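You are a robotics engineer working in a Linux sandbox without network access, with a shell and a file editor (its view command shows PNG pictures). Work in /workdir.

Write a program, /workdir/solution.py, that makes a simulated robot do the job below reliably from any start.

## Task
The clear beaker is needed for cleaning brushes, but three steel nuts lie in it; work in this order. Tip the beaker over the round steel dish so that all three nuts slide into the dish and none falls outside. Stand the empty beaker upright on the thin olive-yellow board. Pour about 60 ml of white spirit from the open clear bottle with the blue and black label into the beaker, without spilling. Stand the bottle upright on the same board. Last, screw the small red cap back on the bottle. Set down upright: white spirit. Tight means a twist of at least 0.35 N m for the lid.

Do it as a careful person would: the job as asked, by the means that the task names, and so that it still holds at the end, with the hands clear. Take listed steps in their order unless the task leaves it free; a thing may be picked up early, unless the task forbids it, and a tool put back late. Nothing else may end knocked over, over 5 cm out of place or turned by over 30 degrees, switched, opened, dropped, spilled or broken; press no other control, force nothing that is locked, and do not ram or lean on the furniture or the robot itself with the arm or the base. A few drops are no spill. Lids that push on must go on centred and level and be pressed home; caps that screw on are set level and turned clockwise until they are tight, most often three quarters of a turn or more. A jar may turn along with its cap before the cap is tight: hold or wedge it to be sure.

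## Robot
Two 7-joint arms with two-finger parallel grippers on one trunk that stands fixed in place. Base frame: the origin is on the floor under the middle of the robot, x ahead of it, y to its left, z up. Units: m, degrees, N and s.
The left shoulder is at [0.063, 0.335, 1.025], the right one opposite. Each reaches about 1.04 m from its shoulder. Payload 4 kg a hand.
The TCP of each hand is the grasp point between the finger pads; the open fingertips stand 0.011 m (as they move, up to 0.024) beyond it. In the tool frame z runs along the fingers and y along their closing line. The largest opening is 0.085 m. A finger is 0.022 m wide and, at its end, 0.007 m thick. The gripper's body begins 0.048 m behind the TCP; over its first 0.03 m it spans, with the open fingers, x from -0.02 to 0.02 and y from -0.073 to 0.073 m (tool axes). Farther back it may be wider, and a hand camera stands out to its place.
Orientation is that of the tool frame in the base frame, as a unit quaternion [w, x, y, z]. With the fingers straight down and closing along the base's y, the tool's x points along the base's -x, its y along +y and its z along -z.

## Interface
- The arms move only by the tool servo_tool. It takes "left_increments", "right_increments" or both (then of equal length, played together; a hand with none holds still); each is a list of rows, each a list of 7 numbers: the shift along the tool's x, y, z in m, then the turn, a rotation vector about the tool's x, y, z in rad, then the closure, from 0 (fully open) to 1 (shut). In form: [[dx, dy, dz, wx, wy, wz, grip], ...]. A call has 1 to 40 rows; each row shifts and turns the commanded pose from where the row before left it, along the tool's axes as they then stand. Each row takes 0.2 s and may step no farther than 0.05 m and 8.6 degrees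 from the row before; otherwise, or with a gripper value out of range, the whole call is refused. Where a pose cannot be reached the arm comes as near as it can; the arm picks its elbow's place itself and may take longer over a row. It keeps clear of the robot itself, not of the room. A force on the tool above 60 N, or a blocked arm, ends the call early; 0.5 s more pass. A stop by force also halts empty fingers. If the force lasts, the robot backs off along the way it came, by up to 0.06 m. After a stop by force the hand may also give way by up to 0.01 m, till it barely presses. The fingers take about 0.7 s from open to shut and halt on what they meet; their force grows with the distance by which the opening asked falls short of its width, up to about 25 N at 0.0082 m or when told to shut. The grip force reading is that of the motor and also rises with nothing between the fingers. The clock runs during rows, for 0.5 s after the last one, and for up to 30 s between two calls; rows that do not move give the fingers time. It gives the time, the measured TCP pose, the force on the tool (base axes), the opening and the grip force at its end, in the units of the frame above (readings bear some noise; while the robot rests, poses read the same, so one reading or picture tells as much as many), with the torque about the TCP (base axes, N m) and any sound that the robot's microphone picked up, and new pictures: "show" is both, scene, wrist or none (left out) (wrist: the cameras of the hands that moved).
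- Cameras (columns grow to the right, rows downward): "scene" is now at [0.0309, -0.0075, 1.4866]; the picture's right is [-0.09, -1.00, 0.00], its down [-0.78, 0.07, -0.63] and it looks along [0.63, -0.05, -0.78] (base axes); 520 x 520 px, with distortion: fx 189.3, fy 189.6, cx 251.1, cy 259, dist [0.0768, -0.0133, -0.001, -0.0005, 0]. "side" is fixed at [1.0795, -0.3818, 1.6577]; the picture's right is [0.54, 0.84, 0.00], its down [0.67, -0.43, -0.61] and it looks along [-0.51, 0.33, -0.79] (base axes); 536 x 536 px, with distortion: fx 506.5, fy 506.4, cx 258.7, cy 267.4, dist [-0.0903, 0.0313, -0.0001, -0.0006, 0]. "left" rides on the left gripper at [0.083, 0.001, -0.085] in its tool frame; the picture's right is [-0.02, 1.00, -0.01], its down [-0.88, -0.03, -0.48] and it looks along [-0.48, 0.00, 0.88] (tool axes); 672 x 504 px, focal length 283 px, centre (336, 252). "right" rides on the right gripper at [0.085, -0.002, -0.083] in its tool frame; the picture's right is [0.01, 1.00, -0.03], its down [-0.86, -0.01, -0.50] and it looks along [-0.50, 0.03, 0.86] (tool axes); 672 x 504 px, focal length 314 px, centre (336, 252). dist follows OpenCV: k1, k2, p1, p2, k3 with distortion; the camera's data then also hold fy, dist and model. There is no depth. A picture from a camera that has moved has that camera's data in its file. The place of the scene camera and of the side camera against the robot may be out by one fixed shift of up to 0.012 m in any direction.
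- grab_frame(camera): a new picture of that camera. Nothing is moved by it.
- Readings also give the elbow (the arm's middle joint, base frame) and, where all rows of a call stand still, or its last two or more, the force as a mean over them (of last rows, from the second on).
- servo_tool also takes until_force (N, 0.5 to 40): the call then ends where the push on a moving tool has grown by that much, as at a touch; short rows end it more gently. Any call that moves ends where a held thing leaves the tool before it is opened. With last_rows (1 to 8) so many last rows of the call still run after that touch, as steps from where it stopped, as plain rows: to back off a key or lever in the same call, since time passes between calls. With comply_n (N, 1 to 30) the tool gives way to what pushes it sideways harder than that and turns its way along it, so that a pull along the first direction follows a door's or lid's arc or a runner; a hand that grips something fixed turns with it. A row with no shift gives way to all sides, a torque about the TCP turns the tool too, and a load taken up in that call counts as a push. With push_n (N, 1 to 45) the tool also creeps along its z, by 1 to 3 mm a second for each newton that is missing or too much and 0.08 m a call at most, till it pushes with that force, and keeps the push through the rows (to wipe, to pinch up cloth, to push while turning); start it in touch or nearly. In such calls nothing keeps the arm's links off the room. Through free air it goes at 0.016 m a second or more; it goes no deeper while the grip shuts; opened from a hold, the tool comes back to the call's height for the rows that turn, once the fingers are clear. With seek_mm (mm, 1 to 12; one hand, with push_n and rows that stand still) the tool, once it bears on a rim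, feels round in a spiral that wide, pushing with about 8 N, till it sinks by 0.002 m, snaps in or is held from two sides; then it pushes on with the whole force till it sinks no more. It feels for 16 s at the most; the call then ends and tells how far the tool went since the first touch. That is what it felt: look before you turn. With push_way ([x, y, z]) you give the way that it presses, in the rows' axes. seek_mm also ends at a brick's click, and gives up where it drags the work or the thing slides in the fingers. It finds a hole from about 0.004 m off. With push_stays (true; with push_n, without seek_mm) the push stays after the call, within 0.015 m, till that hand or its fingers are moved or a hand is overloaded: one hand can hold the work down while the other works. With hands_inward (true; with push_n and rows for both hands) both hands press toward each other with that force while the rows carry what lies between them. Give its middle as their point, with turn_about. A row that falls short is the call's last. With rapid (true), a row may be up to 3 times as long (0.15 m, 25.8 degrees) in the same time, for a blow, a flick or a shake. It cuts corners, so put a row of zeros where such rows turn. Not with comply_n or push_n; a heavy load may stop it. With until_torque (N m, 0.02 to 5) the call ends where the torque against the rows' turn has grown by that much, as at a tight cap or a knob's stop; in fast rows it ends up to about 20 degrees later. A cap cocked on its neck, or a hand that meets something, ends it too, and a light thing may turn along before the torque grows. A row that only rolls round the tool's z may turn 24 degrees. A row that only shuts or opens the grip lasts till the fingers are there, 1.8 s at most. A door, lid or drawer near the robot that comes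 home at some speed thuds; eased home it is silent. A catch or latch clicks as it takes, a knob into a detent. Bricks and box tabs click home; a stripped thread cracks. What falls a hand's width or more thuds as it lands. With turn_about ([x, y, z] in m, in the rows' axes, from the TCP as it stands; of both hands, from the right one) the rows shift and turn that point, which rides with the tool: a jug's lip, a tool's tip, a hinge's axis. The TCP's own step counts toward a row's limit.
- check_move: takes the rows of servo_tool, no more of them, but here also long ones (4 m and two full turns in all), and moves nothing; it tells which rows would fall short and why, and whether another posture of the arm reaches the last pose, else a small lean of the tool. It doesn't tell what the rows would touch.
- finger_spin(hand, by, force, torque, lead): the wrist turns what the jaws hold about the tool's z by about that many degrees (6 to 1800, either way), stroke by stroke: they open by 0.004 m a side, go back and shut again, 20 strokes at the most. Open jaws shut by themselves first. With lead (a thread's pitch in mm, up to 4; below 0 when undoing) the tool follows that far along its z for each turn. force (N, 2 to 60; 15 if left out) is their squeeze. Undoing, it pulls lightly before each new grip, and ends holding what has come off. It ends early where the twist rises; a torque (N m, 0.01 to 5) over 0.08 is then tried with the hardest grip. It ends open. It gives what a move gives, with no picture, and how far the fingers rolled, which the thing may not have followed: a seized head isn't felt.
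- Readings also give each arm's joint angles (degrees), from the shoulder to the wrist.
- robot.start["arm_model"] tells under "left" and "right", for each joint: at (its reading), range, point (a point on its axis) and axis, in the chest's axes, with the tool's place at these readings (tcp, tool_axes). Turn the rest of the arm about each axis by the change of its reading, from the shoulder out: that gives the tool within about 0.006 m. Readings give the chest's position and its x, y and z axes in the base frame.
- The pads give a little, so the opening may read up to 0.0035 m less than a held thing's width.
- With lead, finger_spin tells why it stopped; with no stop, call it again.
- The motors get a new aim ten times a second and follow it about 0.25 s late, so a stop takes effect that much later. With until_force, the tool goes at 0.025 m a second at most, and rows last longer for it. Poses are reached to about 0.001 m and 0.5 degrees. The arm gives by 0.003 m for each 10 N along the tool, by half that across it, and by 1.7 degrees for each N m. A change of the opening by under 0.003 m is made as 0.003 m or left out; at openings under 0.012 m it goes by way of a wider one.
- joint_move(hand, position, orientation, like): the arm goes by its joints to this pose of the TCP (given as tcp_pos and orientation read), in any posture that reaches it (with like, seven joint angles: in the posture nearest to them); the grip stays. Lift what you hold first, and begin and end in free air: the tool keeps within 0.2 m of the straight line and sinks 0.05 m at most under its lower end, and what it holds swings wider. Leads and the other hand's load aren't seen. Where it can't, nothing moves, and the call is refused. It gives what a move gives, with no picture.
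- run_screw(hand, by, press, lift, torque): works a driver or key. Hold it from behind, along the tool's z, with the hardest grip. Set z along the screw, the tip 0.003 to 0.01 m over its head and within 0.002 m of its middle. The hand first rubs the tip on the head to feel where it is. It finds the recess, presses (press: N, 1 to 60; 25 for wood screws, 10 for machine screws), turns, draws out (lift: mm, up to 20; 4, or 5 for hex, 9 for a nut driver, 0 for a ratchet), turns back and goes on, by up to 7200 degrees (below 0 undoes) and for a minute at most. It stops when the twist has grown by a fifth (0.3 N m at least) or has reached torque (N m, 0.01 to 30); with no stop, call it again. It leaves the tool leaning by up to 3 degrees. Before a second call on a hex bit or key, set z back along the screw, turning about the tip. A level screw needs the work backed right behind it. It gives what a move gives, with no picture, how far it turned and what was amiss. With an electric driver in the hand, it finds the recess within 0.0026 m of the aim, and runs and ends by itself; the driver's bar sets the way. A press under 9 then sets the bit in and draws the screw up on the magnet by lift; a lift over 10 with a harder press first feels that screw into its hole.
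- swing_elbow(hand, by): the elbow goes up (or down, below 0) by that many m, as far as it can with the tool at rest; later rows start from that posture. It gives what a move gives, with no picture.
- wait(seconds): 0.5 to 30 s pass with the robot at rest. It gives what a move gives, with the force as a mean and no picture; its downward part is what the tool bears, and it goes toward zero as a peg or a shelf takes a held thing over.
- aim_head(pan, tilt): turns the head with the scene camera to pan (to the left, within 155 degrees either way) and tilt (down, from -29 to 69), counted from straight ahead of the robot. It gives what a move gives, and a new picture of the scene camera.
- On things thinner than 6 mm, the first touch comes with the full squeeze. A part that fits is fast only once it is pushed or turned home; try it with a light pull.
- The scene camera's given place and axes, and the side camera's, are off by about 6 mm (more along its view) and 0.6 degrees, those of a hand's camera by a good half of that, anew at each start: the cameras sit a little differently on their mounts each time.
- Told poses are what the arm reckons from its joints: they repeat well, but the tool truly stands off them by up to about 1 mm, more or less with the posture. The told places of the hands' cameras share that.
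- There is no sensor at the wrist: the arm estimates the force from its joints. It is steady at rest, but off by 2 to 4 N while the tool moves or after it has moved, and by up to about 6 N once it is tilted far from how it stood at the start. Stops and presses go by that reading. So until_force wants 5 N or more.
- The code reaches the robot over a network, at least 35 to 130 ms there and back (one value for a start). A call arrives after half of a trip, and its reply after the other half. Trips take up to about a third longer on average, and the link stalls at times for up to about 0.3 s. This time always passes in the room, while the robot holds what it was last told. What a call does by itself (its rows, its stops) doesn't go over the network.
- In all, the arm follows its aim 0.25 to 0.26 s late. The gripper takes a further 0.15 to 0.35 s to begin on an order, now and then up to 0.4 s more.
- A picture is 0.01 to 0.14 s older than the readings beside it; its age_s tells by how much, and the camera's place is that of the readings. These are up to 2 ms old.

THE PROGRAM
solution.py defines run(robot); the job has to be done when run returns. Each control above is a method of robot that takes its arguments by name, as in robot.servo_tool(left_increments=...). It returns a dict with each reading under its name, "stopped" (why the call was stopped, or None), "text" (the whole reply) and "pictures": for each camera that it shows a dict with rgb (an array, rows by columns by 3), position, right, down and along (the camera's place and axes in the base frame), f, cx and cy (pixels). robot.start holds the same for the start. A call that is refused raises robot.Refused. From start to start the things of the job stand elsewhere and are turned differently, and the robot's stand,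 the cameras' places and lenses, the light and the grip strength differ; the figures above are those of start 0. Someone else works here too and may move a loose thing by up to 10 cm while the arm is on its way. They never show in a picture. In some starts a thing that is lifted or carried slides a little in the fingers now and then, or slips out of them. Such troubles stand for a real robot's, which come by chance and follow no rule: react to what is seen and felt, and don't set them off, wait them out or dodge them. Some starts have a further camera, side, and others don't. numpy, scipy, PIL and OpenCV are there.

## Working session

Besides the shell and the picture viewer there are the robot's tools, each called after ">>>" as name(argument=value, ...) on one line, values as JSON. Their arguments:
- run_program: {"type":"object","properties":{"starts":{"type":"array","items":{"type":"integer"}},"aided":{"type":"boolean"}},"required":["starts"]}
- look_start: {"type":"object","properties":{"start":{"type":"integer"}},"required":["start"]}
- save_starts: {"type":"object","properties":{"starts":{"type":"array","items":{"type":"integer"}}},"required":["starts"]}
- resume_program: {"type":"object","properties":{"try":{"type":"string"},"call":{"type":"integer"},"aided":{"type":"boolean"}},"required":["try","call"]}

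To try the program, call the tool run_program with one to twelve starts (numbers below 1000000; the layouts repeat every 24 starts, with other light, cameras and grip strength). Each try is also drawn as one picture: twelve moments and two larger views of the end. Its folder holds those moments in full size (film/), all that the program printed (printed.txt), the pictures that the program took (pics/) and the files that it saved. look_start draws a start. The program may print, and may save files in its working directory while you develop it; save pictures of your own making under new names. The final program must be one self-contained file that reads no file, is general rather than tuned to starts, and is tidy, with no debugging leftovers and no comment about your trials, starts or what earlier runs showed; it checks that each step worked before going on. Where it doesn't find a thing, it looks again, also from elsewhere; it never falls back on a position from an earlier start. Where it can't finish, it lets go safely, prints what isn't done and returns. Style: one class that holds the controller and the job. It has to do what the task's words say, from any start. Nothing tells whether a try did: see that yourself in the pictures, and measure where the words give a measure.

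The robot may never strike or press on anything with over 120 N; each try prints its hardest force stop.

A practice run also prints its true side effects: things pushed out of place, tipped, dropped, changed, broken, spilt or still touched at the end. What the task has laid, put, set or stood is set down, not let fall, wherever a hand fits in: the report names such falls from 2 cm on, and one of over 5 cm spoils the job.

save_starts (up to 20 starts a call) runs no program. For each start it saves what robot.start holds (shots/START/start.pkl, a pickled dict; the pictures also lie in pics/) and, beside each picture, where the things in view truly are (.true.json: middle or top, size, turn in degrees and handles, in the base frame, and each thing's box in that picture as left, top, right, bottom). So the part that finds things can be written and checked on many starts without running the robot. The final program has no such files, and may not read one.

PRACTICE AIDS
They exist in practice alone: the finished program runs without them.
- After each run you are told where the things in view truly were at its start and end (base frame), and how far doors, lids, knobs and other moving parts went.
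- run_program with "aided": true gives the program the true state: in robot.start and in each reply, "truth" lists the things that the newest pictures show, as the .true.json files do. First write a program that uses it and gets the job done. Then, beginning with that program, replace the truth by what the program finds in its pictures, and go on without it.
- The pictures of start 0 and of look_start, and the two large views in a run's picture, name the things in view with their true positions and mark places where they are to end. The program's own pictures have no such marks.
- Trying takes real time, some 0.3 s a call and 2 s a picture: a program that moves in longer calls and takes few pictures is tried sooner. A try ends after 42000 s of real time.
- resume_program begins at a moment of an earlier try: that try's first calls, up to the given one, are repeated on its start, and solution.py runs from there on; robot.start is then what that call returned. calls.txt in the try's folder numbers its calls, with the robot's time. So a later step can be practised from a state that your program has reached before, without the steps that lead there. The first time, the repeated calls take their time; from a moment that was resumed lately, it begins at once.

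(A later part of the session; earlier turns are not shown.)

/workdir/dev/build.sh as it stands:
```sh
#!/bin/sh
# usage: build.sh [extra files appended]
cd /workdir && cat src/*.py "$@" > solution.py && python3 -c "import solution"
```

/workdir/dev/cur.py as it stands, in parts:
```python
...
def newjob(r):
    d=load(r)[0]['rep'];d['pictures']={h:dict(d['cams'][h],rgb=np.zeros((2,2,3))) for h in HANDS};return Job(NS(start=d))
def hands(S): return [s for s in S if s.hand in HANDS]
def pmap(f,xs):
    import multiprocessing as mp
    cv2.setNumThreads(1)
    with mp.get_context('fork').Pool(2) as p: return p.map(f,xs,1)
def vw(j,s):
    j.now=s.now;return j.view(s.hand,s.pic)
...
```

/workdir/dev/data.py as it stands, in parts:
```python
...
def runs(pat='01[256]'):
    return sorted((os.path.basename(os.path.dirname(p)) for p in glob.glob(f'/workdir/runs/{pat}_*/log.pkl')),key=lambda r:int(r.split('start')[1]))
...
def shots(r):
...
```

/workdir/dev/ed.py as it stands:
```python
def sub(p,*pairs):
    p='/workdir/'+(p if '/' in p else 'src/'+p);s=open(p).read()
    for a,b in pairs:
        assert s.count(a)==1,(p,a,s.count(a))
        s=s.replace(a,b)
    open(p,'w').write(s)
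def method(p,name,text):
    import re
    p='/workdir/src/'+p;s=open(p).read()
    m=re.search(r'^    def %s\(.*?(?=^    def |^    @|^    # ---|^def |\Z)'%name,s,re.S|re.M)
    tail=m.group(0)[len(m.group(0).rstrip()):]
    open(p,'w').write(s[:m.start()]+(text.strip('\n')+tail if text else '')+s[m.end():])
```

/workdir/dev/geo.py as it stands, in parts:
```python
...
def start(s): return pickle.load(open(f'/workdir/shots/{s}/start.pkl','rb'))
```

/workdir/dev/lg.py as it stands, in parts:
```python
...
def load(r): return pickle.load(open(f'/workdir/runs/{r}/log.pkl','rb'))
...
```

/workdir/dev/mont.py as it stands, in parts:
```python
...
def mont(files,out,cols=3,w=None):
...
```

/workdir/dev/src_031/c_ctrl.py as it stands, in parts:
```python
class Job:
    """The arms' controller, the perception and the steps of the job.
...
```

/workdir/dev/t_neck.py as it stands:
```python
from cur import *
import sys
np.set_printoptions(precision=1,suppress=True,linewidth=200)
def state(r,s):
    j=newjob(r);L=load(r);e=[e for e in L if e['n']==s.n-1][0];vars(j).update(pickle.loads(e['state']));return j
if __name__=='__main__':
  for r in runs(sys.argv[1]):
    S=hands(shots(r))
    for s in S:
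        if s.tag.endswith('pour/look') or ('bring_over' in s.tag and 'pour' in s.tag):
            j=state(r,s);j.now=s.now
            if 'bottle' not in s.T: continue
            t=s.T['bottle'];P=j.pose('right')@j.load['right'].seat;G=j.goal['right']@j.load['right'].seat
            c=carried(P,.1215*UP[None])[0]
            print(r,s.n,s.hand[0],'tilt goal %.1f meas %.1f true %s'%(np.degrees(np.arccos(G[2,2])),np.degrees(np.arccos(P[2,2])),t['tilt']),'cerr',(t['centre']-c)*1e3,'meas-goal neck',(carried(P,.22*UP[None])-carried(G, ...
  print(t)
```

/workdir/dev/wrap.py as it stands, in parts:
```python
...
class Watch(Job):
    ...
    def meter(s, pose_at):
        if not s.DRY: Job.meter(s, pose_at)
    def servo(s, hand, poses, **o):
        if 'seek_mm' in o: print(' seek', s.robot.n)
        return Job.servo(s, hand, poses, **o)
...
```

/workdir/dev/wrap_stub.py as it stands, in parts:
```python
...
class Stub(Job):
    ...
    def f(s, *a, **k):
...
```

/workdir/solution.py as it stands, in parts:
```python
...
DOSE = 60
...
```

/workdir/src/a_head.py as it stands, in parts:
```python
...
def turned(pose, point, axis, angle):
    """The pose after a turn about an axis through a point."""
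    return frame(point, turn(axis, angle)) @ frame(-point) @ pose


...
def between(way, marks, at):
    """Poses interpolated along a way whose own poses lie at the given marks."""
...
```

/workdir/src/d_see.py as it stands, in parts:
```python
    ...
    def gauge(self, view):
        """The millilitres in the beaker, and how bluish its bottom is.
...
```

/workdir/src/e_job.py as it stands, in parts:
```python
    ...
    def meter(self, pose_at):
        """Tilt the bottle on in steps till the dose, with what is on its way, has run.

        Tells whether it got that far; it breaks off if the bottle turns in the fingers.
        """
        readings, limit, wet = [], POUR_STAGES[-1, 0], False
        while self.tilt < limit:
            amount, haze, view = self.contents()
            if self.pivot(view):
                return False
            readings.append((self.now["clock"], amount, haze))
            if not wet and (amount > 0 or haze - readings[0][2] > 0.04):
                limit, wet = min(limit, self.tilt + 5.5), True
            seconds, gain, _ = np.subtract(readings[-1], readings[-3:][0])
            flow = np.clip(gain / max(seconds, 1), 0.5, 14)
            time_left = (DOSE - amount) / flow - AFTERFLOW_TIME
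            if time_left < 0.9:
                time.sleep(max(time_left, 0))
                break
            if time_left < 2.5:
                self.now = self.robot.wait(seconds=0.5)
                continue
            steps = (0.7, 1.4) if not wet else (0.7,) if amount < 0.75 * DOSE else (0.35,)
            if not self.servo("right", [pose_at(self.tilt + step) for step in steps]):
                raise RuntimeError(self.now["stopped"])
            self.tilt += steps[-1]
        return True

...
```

View /tmp/a.png

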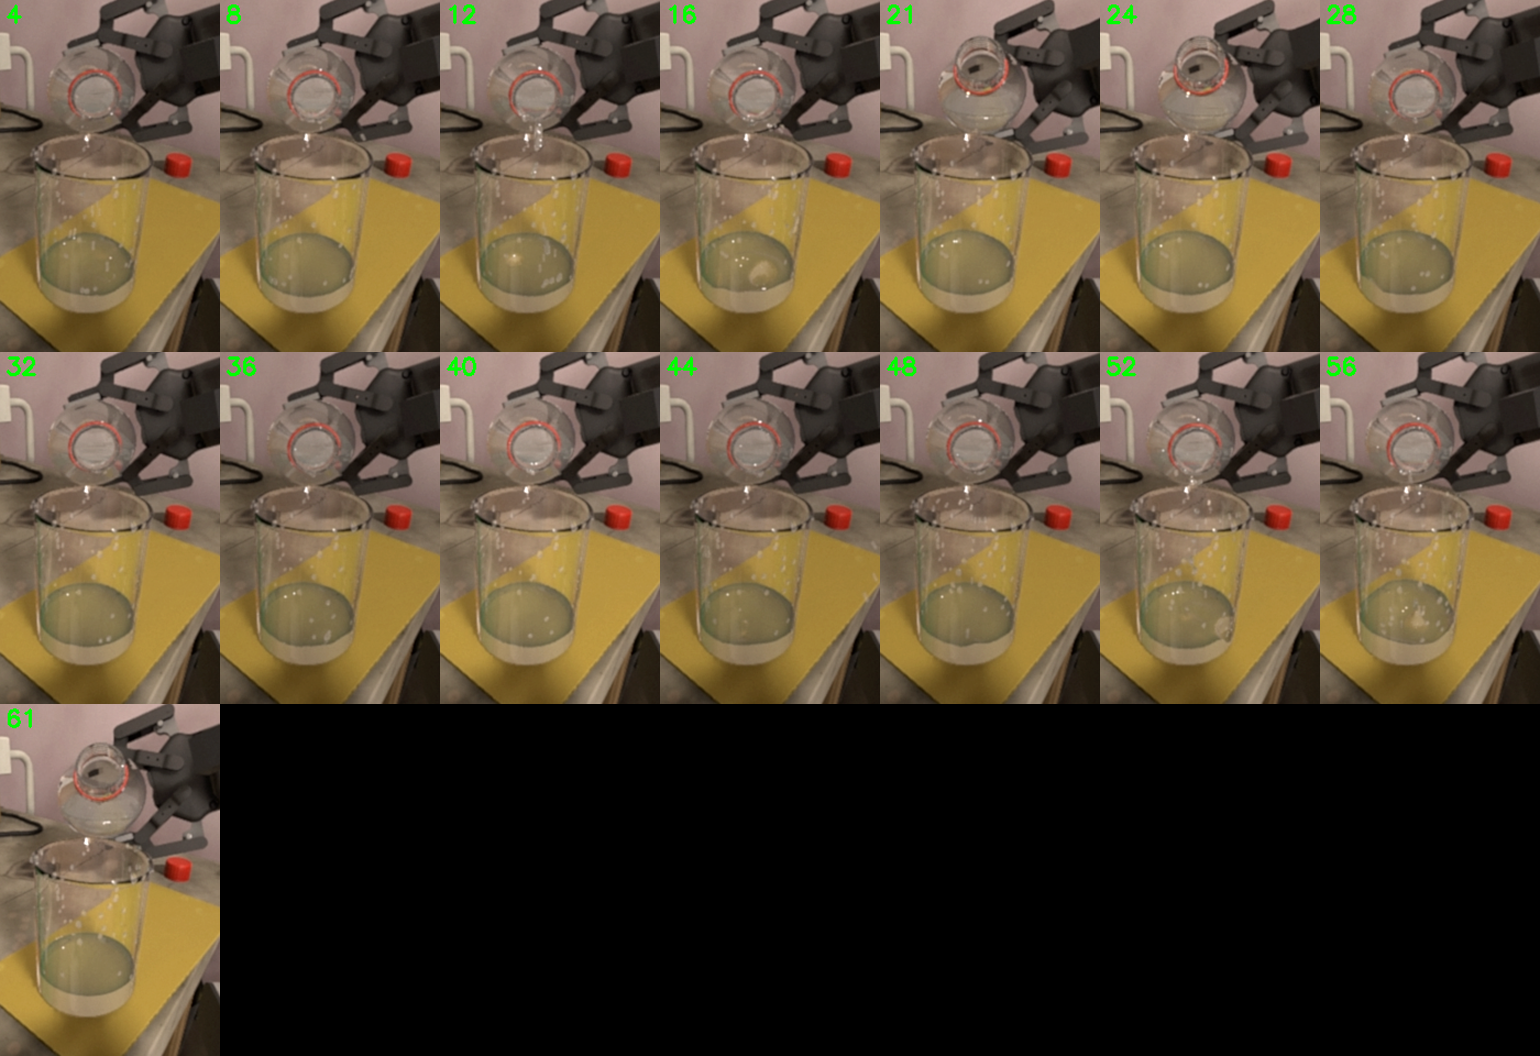

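```bash
cd /workdir && cat > dev/x_piv2.py <<'E'
class Piv(Watch):
    done = 0
    def meter(s, pose_at):
        s._pa = [pose_at]; Piv.pa = staticmethod(pose_at); del s._pa
        return Job.meter(s, pose_at)
    def contents(s):
        inside = any(f.function == 'meter' for f in inspect.stack(0)[:4])
        if inside and (s.done == 0 and s.tilt > 70 or s.done == 1 and getattr(s, 'last', 0) > 15):
            sign = 1 if (int(abs(s.robot.start['left_tcp_pos'][1]) * 1e4) + s.done) % 2 else -1
            size = (11, 6)[s.done]; s.done += 1; L = s.load['right']
            L.seat = turned(L.seat, np.zeros(3), [0, 1, 0], -sign * size); print(' made', s.robot.n, sign * size, round(s.tilt, 1))
            way = [s.goal['right'], Piv.pa(s.tilt)]
            s.servo('right', between(way, [0, 1], np.array([.3, .7, 1, 1])))
        out = Watch.contents(s); s.last = out[0]; return out
KIND = Piv
E
python3 - <<'E'
import sys;sys.path.insert(0,'dev')
from ed import *
sub('dev/wrap.py',("        if not s.DRY: Job.meter(s, pose_at)","        return s.DRY or Job.meter(s, pose_at)"))
E
dev/build.sh dev/wrap.py dev/x_piv2.py
```

```text
(no output)
```

>>> run_program(starts=[200,201,202,204], aided=true)

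```text
start 200: the program ran to its end; ended at 309 s after 229 calls; force stops 0; side effects: none; picture: runs/035_start200/film.png
truly, at the start (base frame, m): lab beaker middle [0.775, 0.147, 0.8], turned 175.0 degrees; steel parts dish middle [0.697, 0.49, 0.773], turned 154.0 degrees; painted hardboard offcut middle [0.65, -0.096, 0.754], turned 111.0 degrees; white spirit bottle middle [0.747, -0.312, 0.874], turned 23.0 degrees
truly, at the end (base frame, m): lab beaker middle [0.717, -0.074, 0.804], turned 162.0 degrees; steel parts dish middle [0.697, 0.49, 0.773], turned 154.0 degrees; steel nut middle [0.663, 0.518, 0.771], turned 123.0 degrees; steel nut middle [0.665, 0.49, 0.771], turned -151.0 degrees; painted hardboard offcut middle [0.65, -0.096, 0.754], turned 111.0 degrees; white spirit bottle middle [0.586, -0.119, 0.878], turned -6.0 degrees; lid middle [0.586, -0.119, 0.992], turned 89.0 degrees; filter door middle [0.888, 0.282, 0.954], turned to 0.0 degrees (shut 0.0, open 110.0); extractor switch middle [0.872, 0.164, 1.041], turned to -0.0 degrees (shut 0.0, open 50.0)
truly, parts that move: filter door turns from 0 (shut) to 110 (open) degrees: 0 at the start, 0 to 0 on the way, 0 at the end; extractor switch turns from 0 (shut) to 50 (open) degrees: -0 at the start, -0 to -0 on the way, -0 at the end; extractor fan turns from 0 (shut) to 360 (open) degrees: 0 at the start, 0 to 0 on the way, 0 at the end; dust drawer slides from 0 (shut) to 90 (open) mm: 0 at the start, 0 to 0 on the way, 0 at the end; table crank turns from 0 (shut) to 8000 (open) degrees: -0 at the start, -0 to -0 on the way, -0 at the end; table vice screw turns from -634 (shut) to 2336 (open) degrees: 0 at the start, 0 to 0 on the way, 0 at the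 end
  SLID beaker 43 4 err [2. 2. 0.]
 made 90 11 70.8
 pivot 94 11.1
 pivot 100 10.9
 made 149 -6 82.1
 pivot 153 -6.0
 pivot 159 -5.7
The beaker holds about 59 ml.
The job is done.
calls 229 clock 309.2 real 2268

start 201: the program ran to its end; ended at 340 s after 269 calls; force stops 0; side effects: none; picture: runs/035_start201/film.png
truly, at the start (base frame, m): lab beaker middle [0.611, 0.084, 0.802], turned -43.0 degrees; steel parts dish middle [0.738, 0.358, 0.775], turned 90.0 degrees; painted hardboard offcut middle [0.74, -0.138, 0.756], turned -136.0 degrees; white spirit bottle middle [0.784, -0.374, 0.876], turned 142.0 degrees
truly, at the end (base frame, m): lab beaker middle [0.784, -0.186, 0.806], turned -34.0 degrees; steel parts dish middle [0.738, 0.358, 0.775], turned 90.0 degrees; steel nut middle [0.697, 0.369, 0.776], turned 158.0 degrees; steel nut middle [0.741, 0.307, 0.772], turned -44.0 degrees; steel nut middle [0.7, 0.395, 0.776], turned 34.0 degrees; painted hardboard offcut middle [0.74, -0.138, 0.756], turned -136.0 degrees; white spirit bottle middle [0.693, -0.092, 0.88], turned 159.0 degrees; lid middle [0.693, -0.092, 0.994], turned 128.0 degrees
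truly, parts that move: extractor switch turns from 0 (shut) to 50 (open) degrees: -0 at the start, -0 to -0 on the way, -0 at the end; filter door turns from 0 (shut) to 110 (open) degrees: 0 at the start, 0 to 0 on the way, 0 at the end; dust drawer slides from 0 (shut) to 90 (open) mm: 0 at the start, 0 to 0 on the way, 0 at the end; extractor fan turns from 0 (shut) to 360 (open) degrees: 0 at the start, 0 to 0 on the way, 0 at the end; table crank turns from 0 (shut) to 8000 (open) degrees: -0 at the start, -0 to -0 on the way, -0 at the end
 made 88 -11 70.8
 pivot 92 -10.5
 pivot 98 -10.8
 made 143 6 81.4
 pivot 147 5.7
 pivot 153 5.6
The beaker holds about 64 ml.
The job is done.
calls 269 clock 340.1 real 2655

start 202: the program ran to its end; ended at 351 s after 266 calls; force stops 0; side effects: none; picture: runs/035_start202/film.png
truly, at the start (base frame, m): lab beaker middle [0.819, 0.121, 0.816], turned 86.0 degrees; steel parts dish middle [0.677, 0.452, 0.79], turned -148.0 degrees; painted hardboard offcut middle [0.67, 0.111, 0.771], turned 14.0 degrees; white spirit bottle middle [0.847, -0.236, 0.89], turned -165.0 degrees
truly, at the end (base frame, m): lab beaker middle [0.654, 0.173, 0.82], turned 92.0 degrees; steel parts dish middle [0.676, 0.452, 0.79], turned -148.0 degrees; steel nut middle [0.628, 0.47, 0.787], turned -75.0 degrees; steel nut middle [0.632, 0.437, 0.787], turned -103.0 degrees; painted hardboard offcut middle [0.67, 0.111, 0.771], turned 14.0 degrees; white spirit bottle middle [0.691, 0.053, 0.894], turned -133.0 degrees; lid middle [0.691, 0.053, 1.008], turned 83.0 degrees; filter door middle [0.915, 0.333, 0.97], turned to 0.0 degrees (shut 0.0, open 110.0); extractor switch middle [0.905, 0.214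, 1.058], turned to -0.0 degrees (shut 0.0, open 50.0)
truly, parts that move: filter door turns from 0 (shut) to 110 (open) degrees: 0 at the start, 0 to 0 on the way, 0 at the end; extractor switch turns from 0 (shut) to 50 (open) degrees: -0 at the start, -0 to -0 on the way, -0 at the end; extractor fan turns from 0 (shut) to 360 (open) degrees: 0 at the start, 0 to 0 on the way, 0 at the end; dust drawer slides from 0 (shut) to 90 (open) mm: 0 at the start, 0 to 0 on the way, 0 at the end; table crank turns from 0 (shut) to 8000 (open) degrees: -0 at the start, -0 to -0 on the way, -0 at the end
  SLID bottle 67 4 err [ 3.  0. -4.]
  SLID bottle 77 5 err [ 1.  0. -0.]
 made 89 -11 70.8
 pivot 93 -10.3
 pivot 99 -10.9
 made 144 6 81.4
 pivot 148 5.1
 pivot 154 5.5
The beaker holds about 59 ml.
The job is done.
calls 266 clock 351.1 real 2731

start 204: the program ran to its end; ended at 353 s after 261 calls; force stops 0; side effects: none; picture: runs/035_start204/film.png
truly, at the start (base frame, m): lab beaker middle [0.737, 0.173, 0.798], turned 69.0 degrees; steel parts dish middle [0.723, 0.557, 0.772], turned 51.0 degrees; painted hardboard offcut middle [0.63, -0.061, 0.753], turned 31.0 degrees; white spirit bottle middle [0.792, -0.273, 0.872], turned -2.0 degrees
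truly, at the end (base frame, m): lab beaker middle [0.661, -0.12, 0.802], turned 46.0 degrees; steel parts dish middle [0.723, 0.557, 0.772], turned 51.0 degrees; steel nut middle [0.68, 0.531, 0.768], turned -135.0 degrees; painted hardboard offcut middle [0.629, -0.061, 0.753], turned 31.0 degrees; white spirit bottle middle [0.597, -0.004, 0.876], turned -12.0 degrees; lid middle [0.597, -0.004, 0.99], turned 7.0 degrees; extractor switch middle [0.883, 0.225, 1.04], turned to -0.0 degrees (shut 0.0, open 50.0); filter door middle [0.892, 0.344, 0.952], turned to 0.0 degrees (shut 0.0, open 110.0)
truly, parts that move: extractor switch turns from 0 (shut) to 50 (open) degrees: -0 at the start, -0 to -0 on the way, -0 at the end; filter door turns from 0 (shut) to 110 (open) degrees: 0 at the start, 0 to 0 on the way, 0 at the end; extractor fan turns from 0 (shut) to 360 (open) degrees: 0 at the start, 0 to 0 on the way, 0 at the end; dust drawer slides from 0 (shut) to 90 (open) mm: 0 at the start, 0 to 0 on the way, 0 at the end; table crank turns from 0 (shut) to 8000 (open) degrees: -0 at the start, -0 to -0 on the way, -0 at the end; table vice screw turns from -634 (shut) to 2336 (open) degrees: 0 at the start, 0 to 0 on the way, 0 at the end; drill table slides from 0 (shut) to 200 (open) mm: -0 at the start, -0 to -0 on the way, -0 at the end
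 made 104 11 70.8
 pivot 108 10.6
 pivot 114 10.2
 made 171 -6 84.9
 pivot 175 -5.5
 pivot 181 -5.4
The beaker holds about 86 ml.
Not done: pour 60 ml of white spirit
calls 261 clock 352.2 real 1555
```

```bash
cd /workdir/dev; cat > t_g2.py <<'E'
from t_neck import *
for r in runs(sys.argv[1]):
    if len(sys.argv)>2 and not r.endswith('start'+sys.argv[2]): continue
    L=load(r);ST={e['n']:e.get('state') for e in L};j=newjob(r);out=[];A=[]
    for s in hands(shots(r)):
        if 'contents' in s.tag:
            vars(j).update(pickle.loads(ST[s.n-1]));g=j.gauge(vw(j,s));out.append((s.n,s.now['clock'],j.tilt,s.T['bottle']['tilt'],*g))
            im=cv2.imread(s.file)[90:410,230:450];cv2.putText(im,'%d %.0f'%(s.n,g[0]),(5,20),0,.7,(0,255,0),2);A.append(cv2.convertScaleAbs(im,alpha=1.3))
    a=np.array(out).reshape(-1,3,6);k=max(np.argmax(a[:,:,5].mean(1)-a[0,0,5]>.04)-1,0)
    print(r,' | '.join('%d t%.1f a%.1f/%d %s h%.0f'%(x[0,0],x[0,1]-a[k,0,1],x[0,2],x[0,3],x[:,4].round().astype(int),100*(x[:,5].mean()-a[0,0,5])) for x in a[k:]))
    if len(sys.argv)>2: mont(A[3*k+1::3],'/tmp/a.png',7,240)
E
python t_g2.py 035;python t_g2.py 035 204 >/dev/null
```

```text
035_start200 130 t0.0 a78.6/79 [0 0 0] h-0 | 134 t1.9 a80.0/80 [0 0 0] h7 | 138 t2.8 a80.7/81 [0 0 0] h7 | 142 t3.8 a81.4/81 [0 0 0] h7 | 146 t4.8 a82.1/82 [21 33 40] h12 | 151 t7.3 a82.1/84 [55 47 53] h16 | 156 t9.9 a80.1/69 [63 60 56] h16
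035_start201 128 t0.0 a78.6/79 [0 0 0] h1 | 132 t1.1 a80.0/80 [0 0 0] h7 | 136 t2.1 a80.7/81 [0 0 0] h10 | 140 t3.1 a81.4/81 [ 0 35 32] h18 | 145 t5.7 a81.4/80 [28 27 26] h21 | 150 t8.3 a79.4/65 [25 26 25] h21 | 155 t11.3 a79.4/79 [25 28 28] h21 | 159 t12.3 a80.1/80 [28 29 30] h22 | 163 t13.3 a80.8/81 [32 29 34] h22 | 167 t14.2 a81.5/82 [42 35 37] h24 | 171 t15.2 a82.2/82 [43 38 38] h25 | 175 t16.2 a82.9/83 [41 45 51] h25 | 179 t17.1 a83.3/83 [53 58 59] h25 | 184 t19.7 a81.3/68 [65 64 64] h25
035_start202 129 t0.0 a78.6/78 [0 0 0] h2 | 133 t1.1 a80.0/80 [0 0 0] h9 | 137 t2.1 a80.7/81 [16 19  0] h10 | 141 t3.0 a81.4/81 [24 45 30] h20 | 146 t5.6 a81.4/79 [34 32 30] h20 | 151 t8.2 a79.4/64 [32 31 30] h19 | 156 t11.2 a79.4/79 [30 32 32] h19 | 160 t12.2 a80.1/80 [33 34 33] h19 | 164 t13.1 a80.8/80 [36 34 33] h21 | 168 t14.0 a81.5/81 [44 36 37] h22 | 172 t15.0 a82.2/82 [37 53 35] h22 | 176 t15.9 a82.9/82 [53 56 50] h22 | 181 t18.6 a80.9/67 [61 59 57] h22
035_start204 148 t0.0 a80.0/79 [0 0 0] h0 | 152 t1.5 a81.4/81 [0 0 0] h8 | 156 t2.7 a82.1/82 [ 0 16  0] h8 | 160 t4.0 a82.8/82 [ 0  0 23] h9 | 164 t5.3 a83.5/83 [20  0 18] h13 | 168 t6.6 a84.2/84 [25  0 37] h18 | 173 t9.3 a84.9/86 [66 62 75] h20 | 178 t12.3 a82.9/72 [86 87 85] h19
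```

View /tmp/a.png

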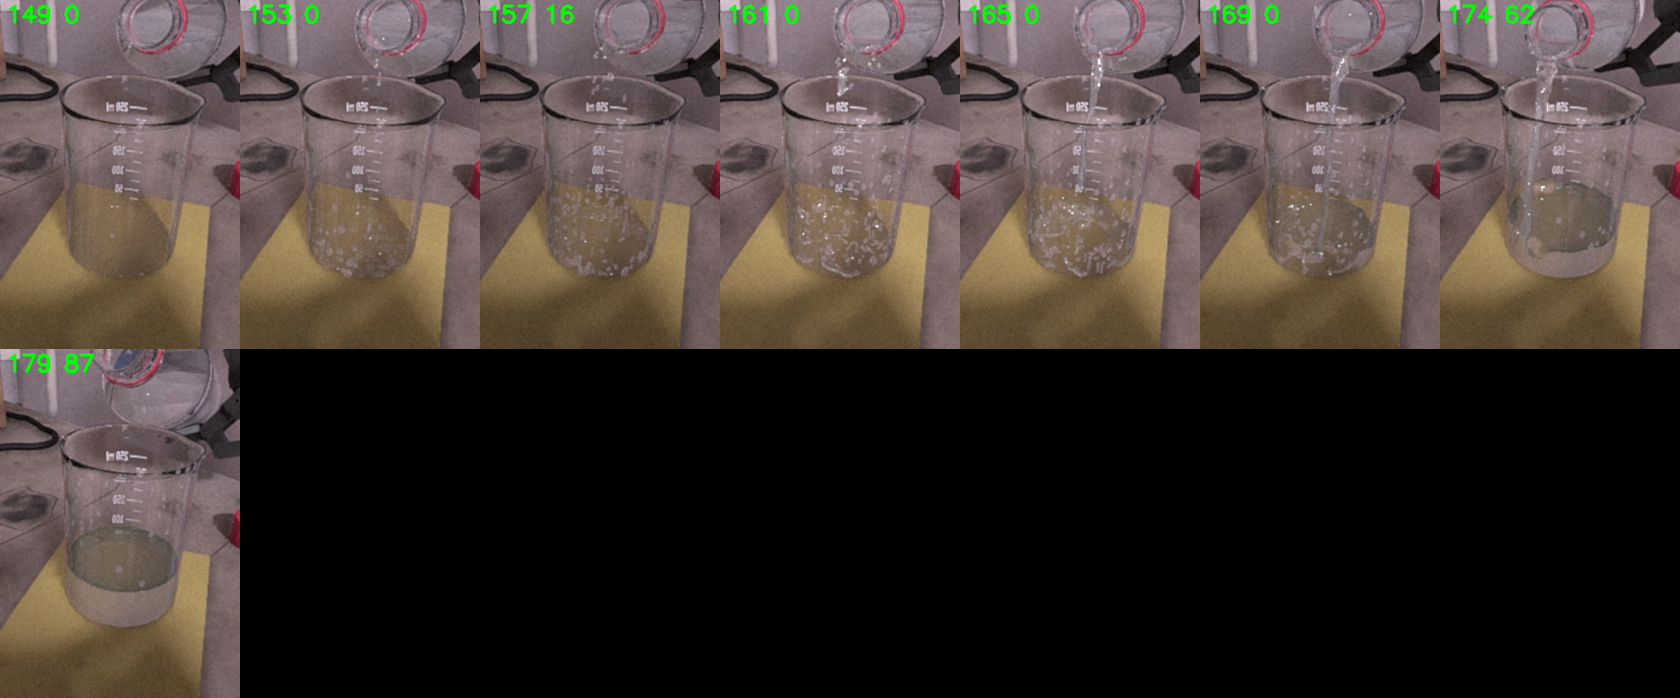

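```bash
cd /workdir/dev && cat > t_g3.py <<'E'
from t_neck import *
def one(r):
    L=load(r);ST={e['n']:e.get('state') for e in L};j=newjob(r);out=[]
    for s in hands(shots(r)):
        if 'contents' in s.tag:
            vars(j).update(pickle.loads(ST[s.n-1]));g=j.gauge(vw(j,s));G=j.goal['right']@j.load['right'].seat
            out.append((s.now['clock'],np.degrees(np.arccos(G[2,2])),*g,'meter' in s.tag))
    return r,np.array(out).reshape(-1,3,5)
if __name__=='__main__':
    R=pmap(one,sum((runs(p) for p in sys.argv[1:]),[]));pickle.dump(R,open('/tmp/g3.pkl','wb'))
    for r,a in R:
        if not len(a): continue
        a=a.mean(1);k=np.argmax((a[:,3]-a[0,3]>.04)|(a[:,2]>0));e=np.argmin(a[:,4])
        print(r[9:],'wet %.1f +%.1f in %.1fs'%(a[k,1],a[e-1,1]-a[k,1],a[e-1,0]-a[k,0]),a[k:e,2].round().astype(int),'rest',a[a[:,4]==0,2].round(),'max +%.1f'%(a[:,1].max()-a[k,1]))
E
python t_g3.py 026 027 031
```

```text
97 wet 78.5 +2.8 in 4.8s [ 0  0  7  0 39] rest [40. 61.] max +2.8
98 wet 78.5 +2.1 in 7.3s [ 0  0  0 24 34 44 50] rest [55.] max +2.1
99 wet 84.5 +1.4 in 5.6s [ 6 29 34 44 53] rest [56.] max +1.4
102 wet 83.0 +1.4 in 3.3s [ 0 15 34 51] rest [52. 60.] max +1.4
103 wet 78.5 +2.1 in 9.1s [ 0  6 27 34 42 45 51 57] rest [59.] max +2.1
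104 wet 78.5 +2.8 in 6.5s [ 0  0  6 17 32 40 51] rest [53. 60.] max +2.8
105 wet 83.0 +2.1 in 5.1s [11 16 30 39 53] rest [57.] max +2.1
106 wet 77.0 +3.5 in 6.7s [ 0  0 17 13  0 32 46] rest [50. 66.] max +4.0
108 wet 81.5 +2.1 in 5.0s [ 0  0 20 31 47] rest [50. 65.] max +2.6
109 wet 83.0 +2.1 in 4.6s [ 7  0 26 35 47] rest [54.] max +2.1
100 wet 81.5 +1.4 in 5.8s [ 0 18 32 40 50] rest [56.] max +1.4
101 wet 84.5 +2.1 in 3.0s [ 5  6 18 52] rest [47. 60.] max +2.1
110 wet 80.0 +2.1 in 4.8s [ 0 22 28 37 48] rest [55. 58.] max +2.1
111 wet 84.5 +1.4 in 2.0s [13 23 45] rest [51. 59.] max +1.4
112 wet 78.5 +2.1 in 4.1s [ 0  0  0 30 36] rest [45. 60.] max +2.2
113 wet 80.0 +2.8 in 9.5s [ 0  0  0 30 28 35 45 51] rest [57.] max +2.8
115 wet 83.0 +2.1 in 5.6s [ 0  7 22 32 41 54] rest [54. 60.] max +2.1
116 wet 83.0 +2.8 in 7.1s [ 6 16 31 33 44 58] rest [65.] max +2.8
117 wet 78.5 +2.8 in 8.9s [ 6  0  0 12 29 38 46 55] rest [58.] max +2.8
118 wet 83.0 +2.8 in 3.8s [ 0 16 13 31 43] rest [54. 56.] max +2.8
119 wet 84.5 +1.4 in 3.1s [ 5 14 34 52] rest [53. 62.] max +1.4
203 wet 78.5 +2.8 in 7.2s [ 0  0 27 28 33 40 49] rest [58.] max +2.8
206 wet 81.5 +0.7 in 6.6s [ 0 26 32 42 47 54] rest [54. 59.] max +0.7
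207 wet 83.0 +2.1 in 5.4s [ 7  7 24 34 42 53] rest [55. 60.] max +2.1
219 wet 81.5 +2.1 in 3.2s [ 0  6  9 36] rest [45. 51. 60.] max +2.1
221 wet 83.0 +2.1 in 3.3s [ 0  7 16 37] rest [50. 58.] max +2.1
222 wet 81.5 +2.1 in 3.2s [ 0 12 15 38] rest [50. 56.] max +2.1
232 wet 80.0 +1.4 in 3.1s [ 9  6 31 40] rest [45. 61.] max +1.4
236 wet 78.5 +1.4 in 6.4s [ 5 15 33 39 53] rest [53. 64.] max +1.5
240 wet 83.0 +1.4 in 7.5s [15 17 36 39 49 56] rest [60.] max +1.4
241 wet 81.5 +2.8 in 4.8s [ 0  7  7 25 37] rest [46. 47. 64.] max +6.0
255 wet 81.5 +2.1 in 7.0s [ 0 28 26 29 39 44 55] rest [59.] max +2.1
258 wet 78.5 +2.1 in 5.4s [ 0 14 15 38 46] rest [53. 60.] max +2.1
```

```bash
cd /workdir && python3 - <<'E'
import sys;sys.path.insert(0,'dev')
from ed import *
sub('e_job.py',("steps = (0.7, 1.4) if not wet else (0.7,) if amount < 0.75 * DOSE else (0.35,)","steps = (0.5, 1.0) if not wet else (0.45,) if amount < 0.75 * DOSE else (0.3,)"))
E
dev/build.sh; python3 -m pyflakes solution.py 2>&1 | head; awk 'length>100' solution.py; grep -nE "truth|pickle|open\(|imwrite|start ?[0-9]|trial|debug|TODO" solution.py; wc -l solution.py; grep -n "print(" solution.py
python3 - <<'E'
import ast,re,collections
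s=open('/workdir/solution.py').read();t=ast.parse(s)
names=[n.name for n in ast.walk(t) if isinstance(n,ast.FunctionDef)]+[n.targets[0].id for n in t.body if isinstance(n,ast.Assign)]
print([n for n in names if len(re.findall(r'\b%s\b'%n,s))<2])
E
md5sum solution.py
```

```text
python3.13: No module named pyflakes
1330 solution.py
1300:            print(f"Could not {what}: {trouble}")
1325:        print(f"The beaker holds about {self.amount:.0f} ml.")
1326:        print("Not done: " + "; ".join(undone) if undone else "The job is done.")
['__init__']
dbaa1a59b8a906acb31fa35a19fda27a  solution.py
```

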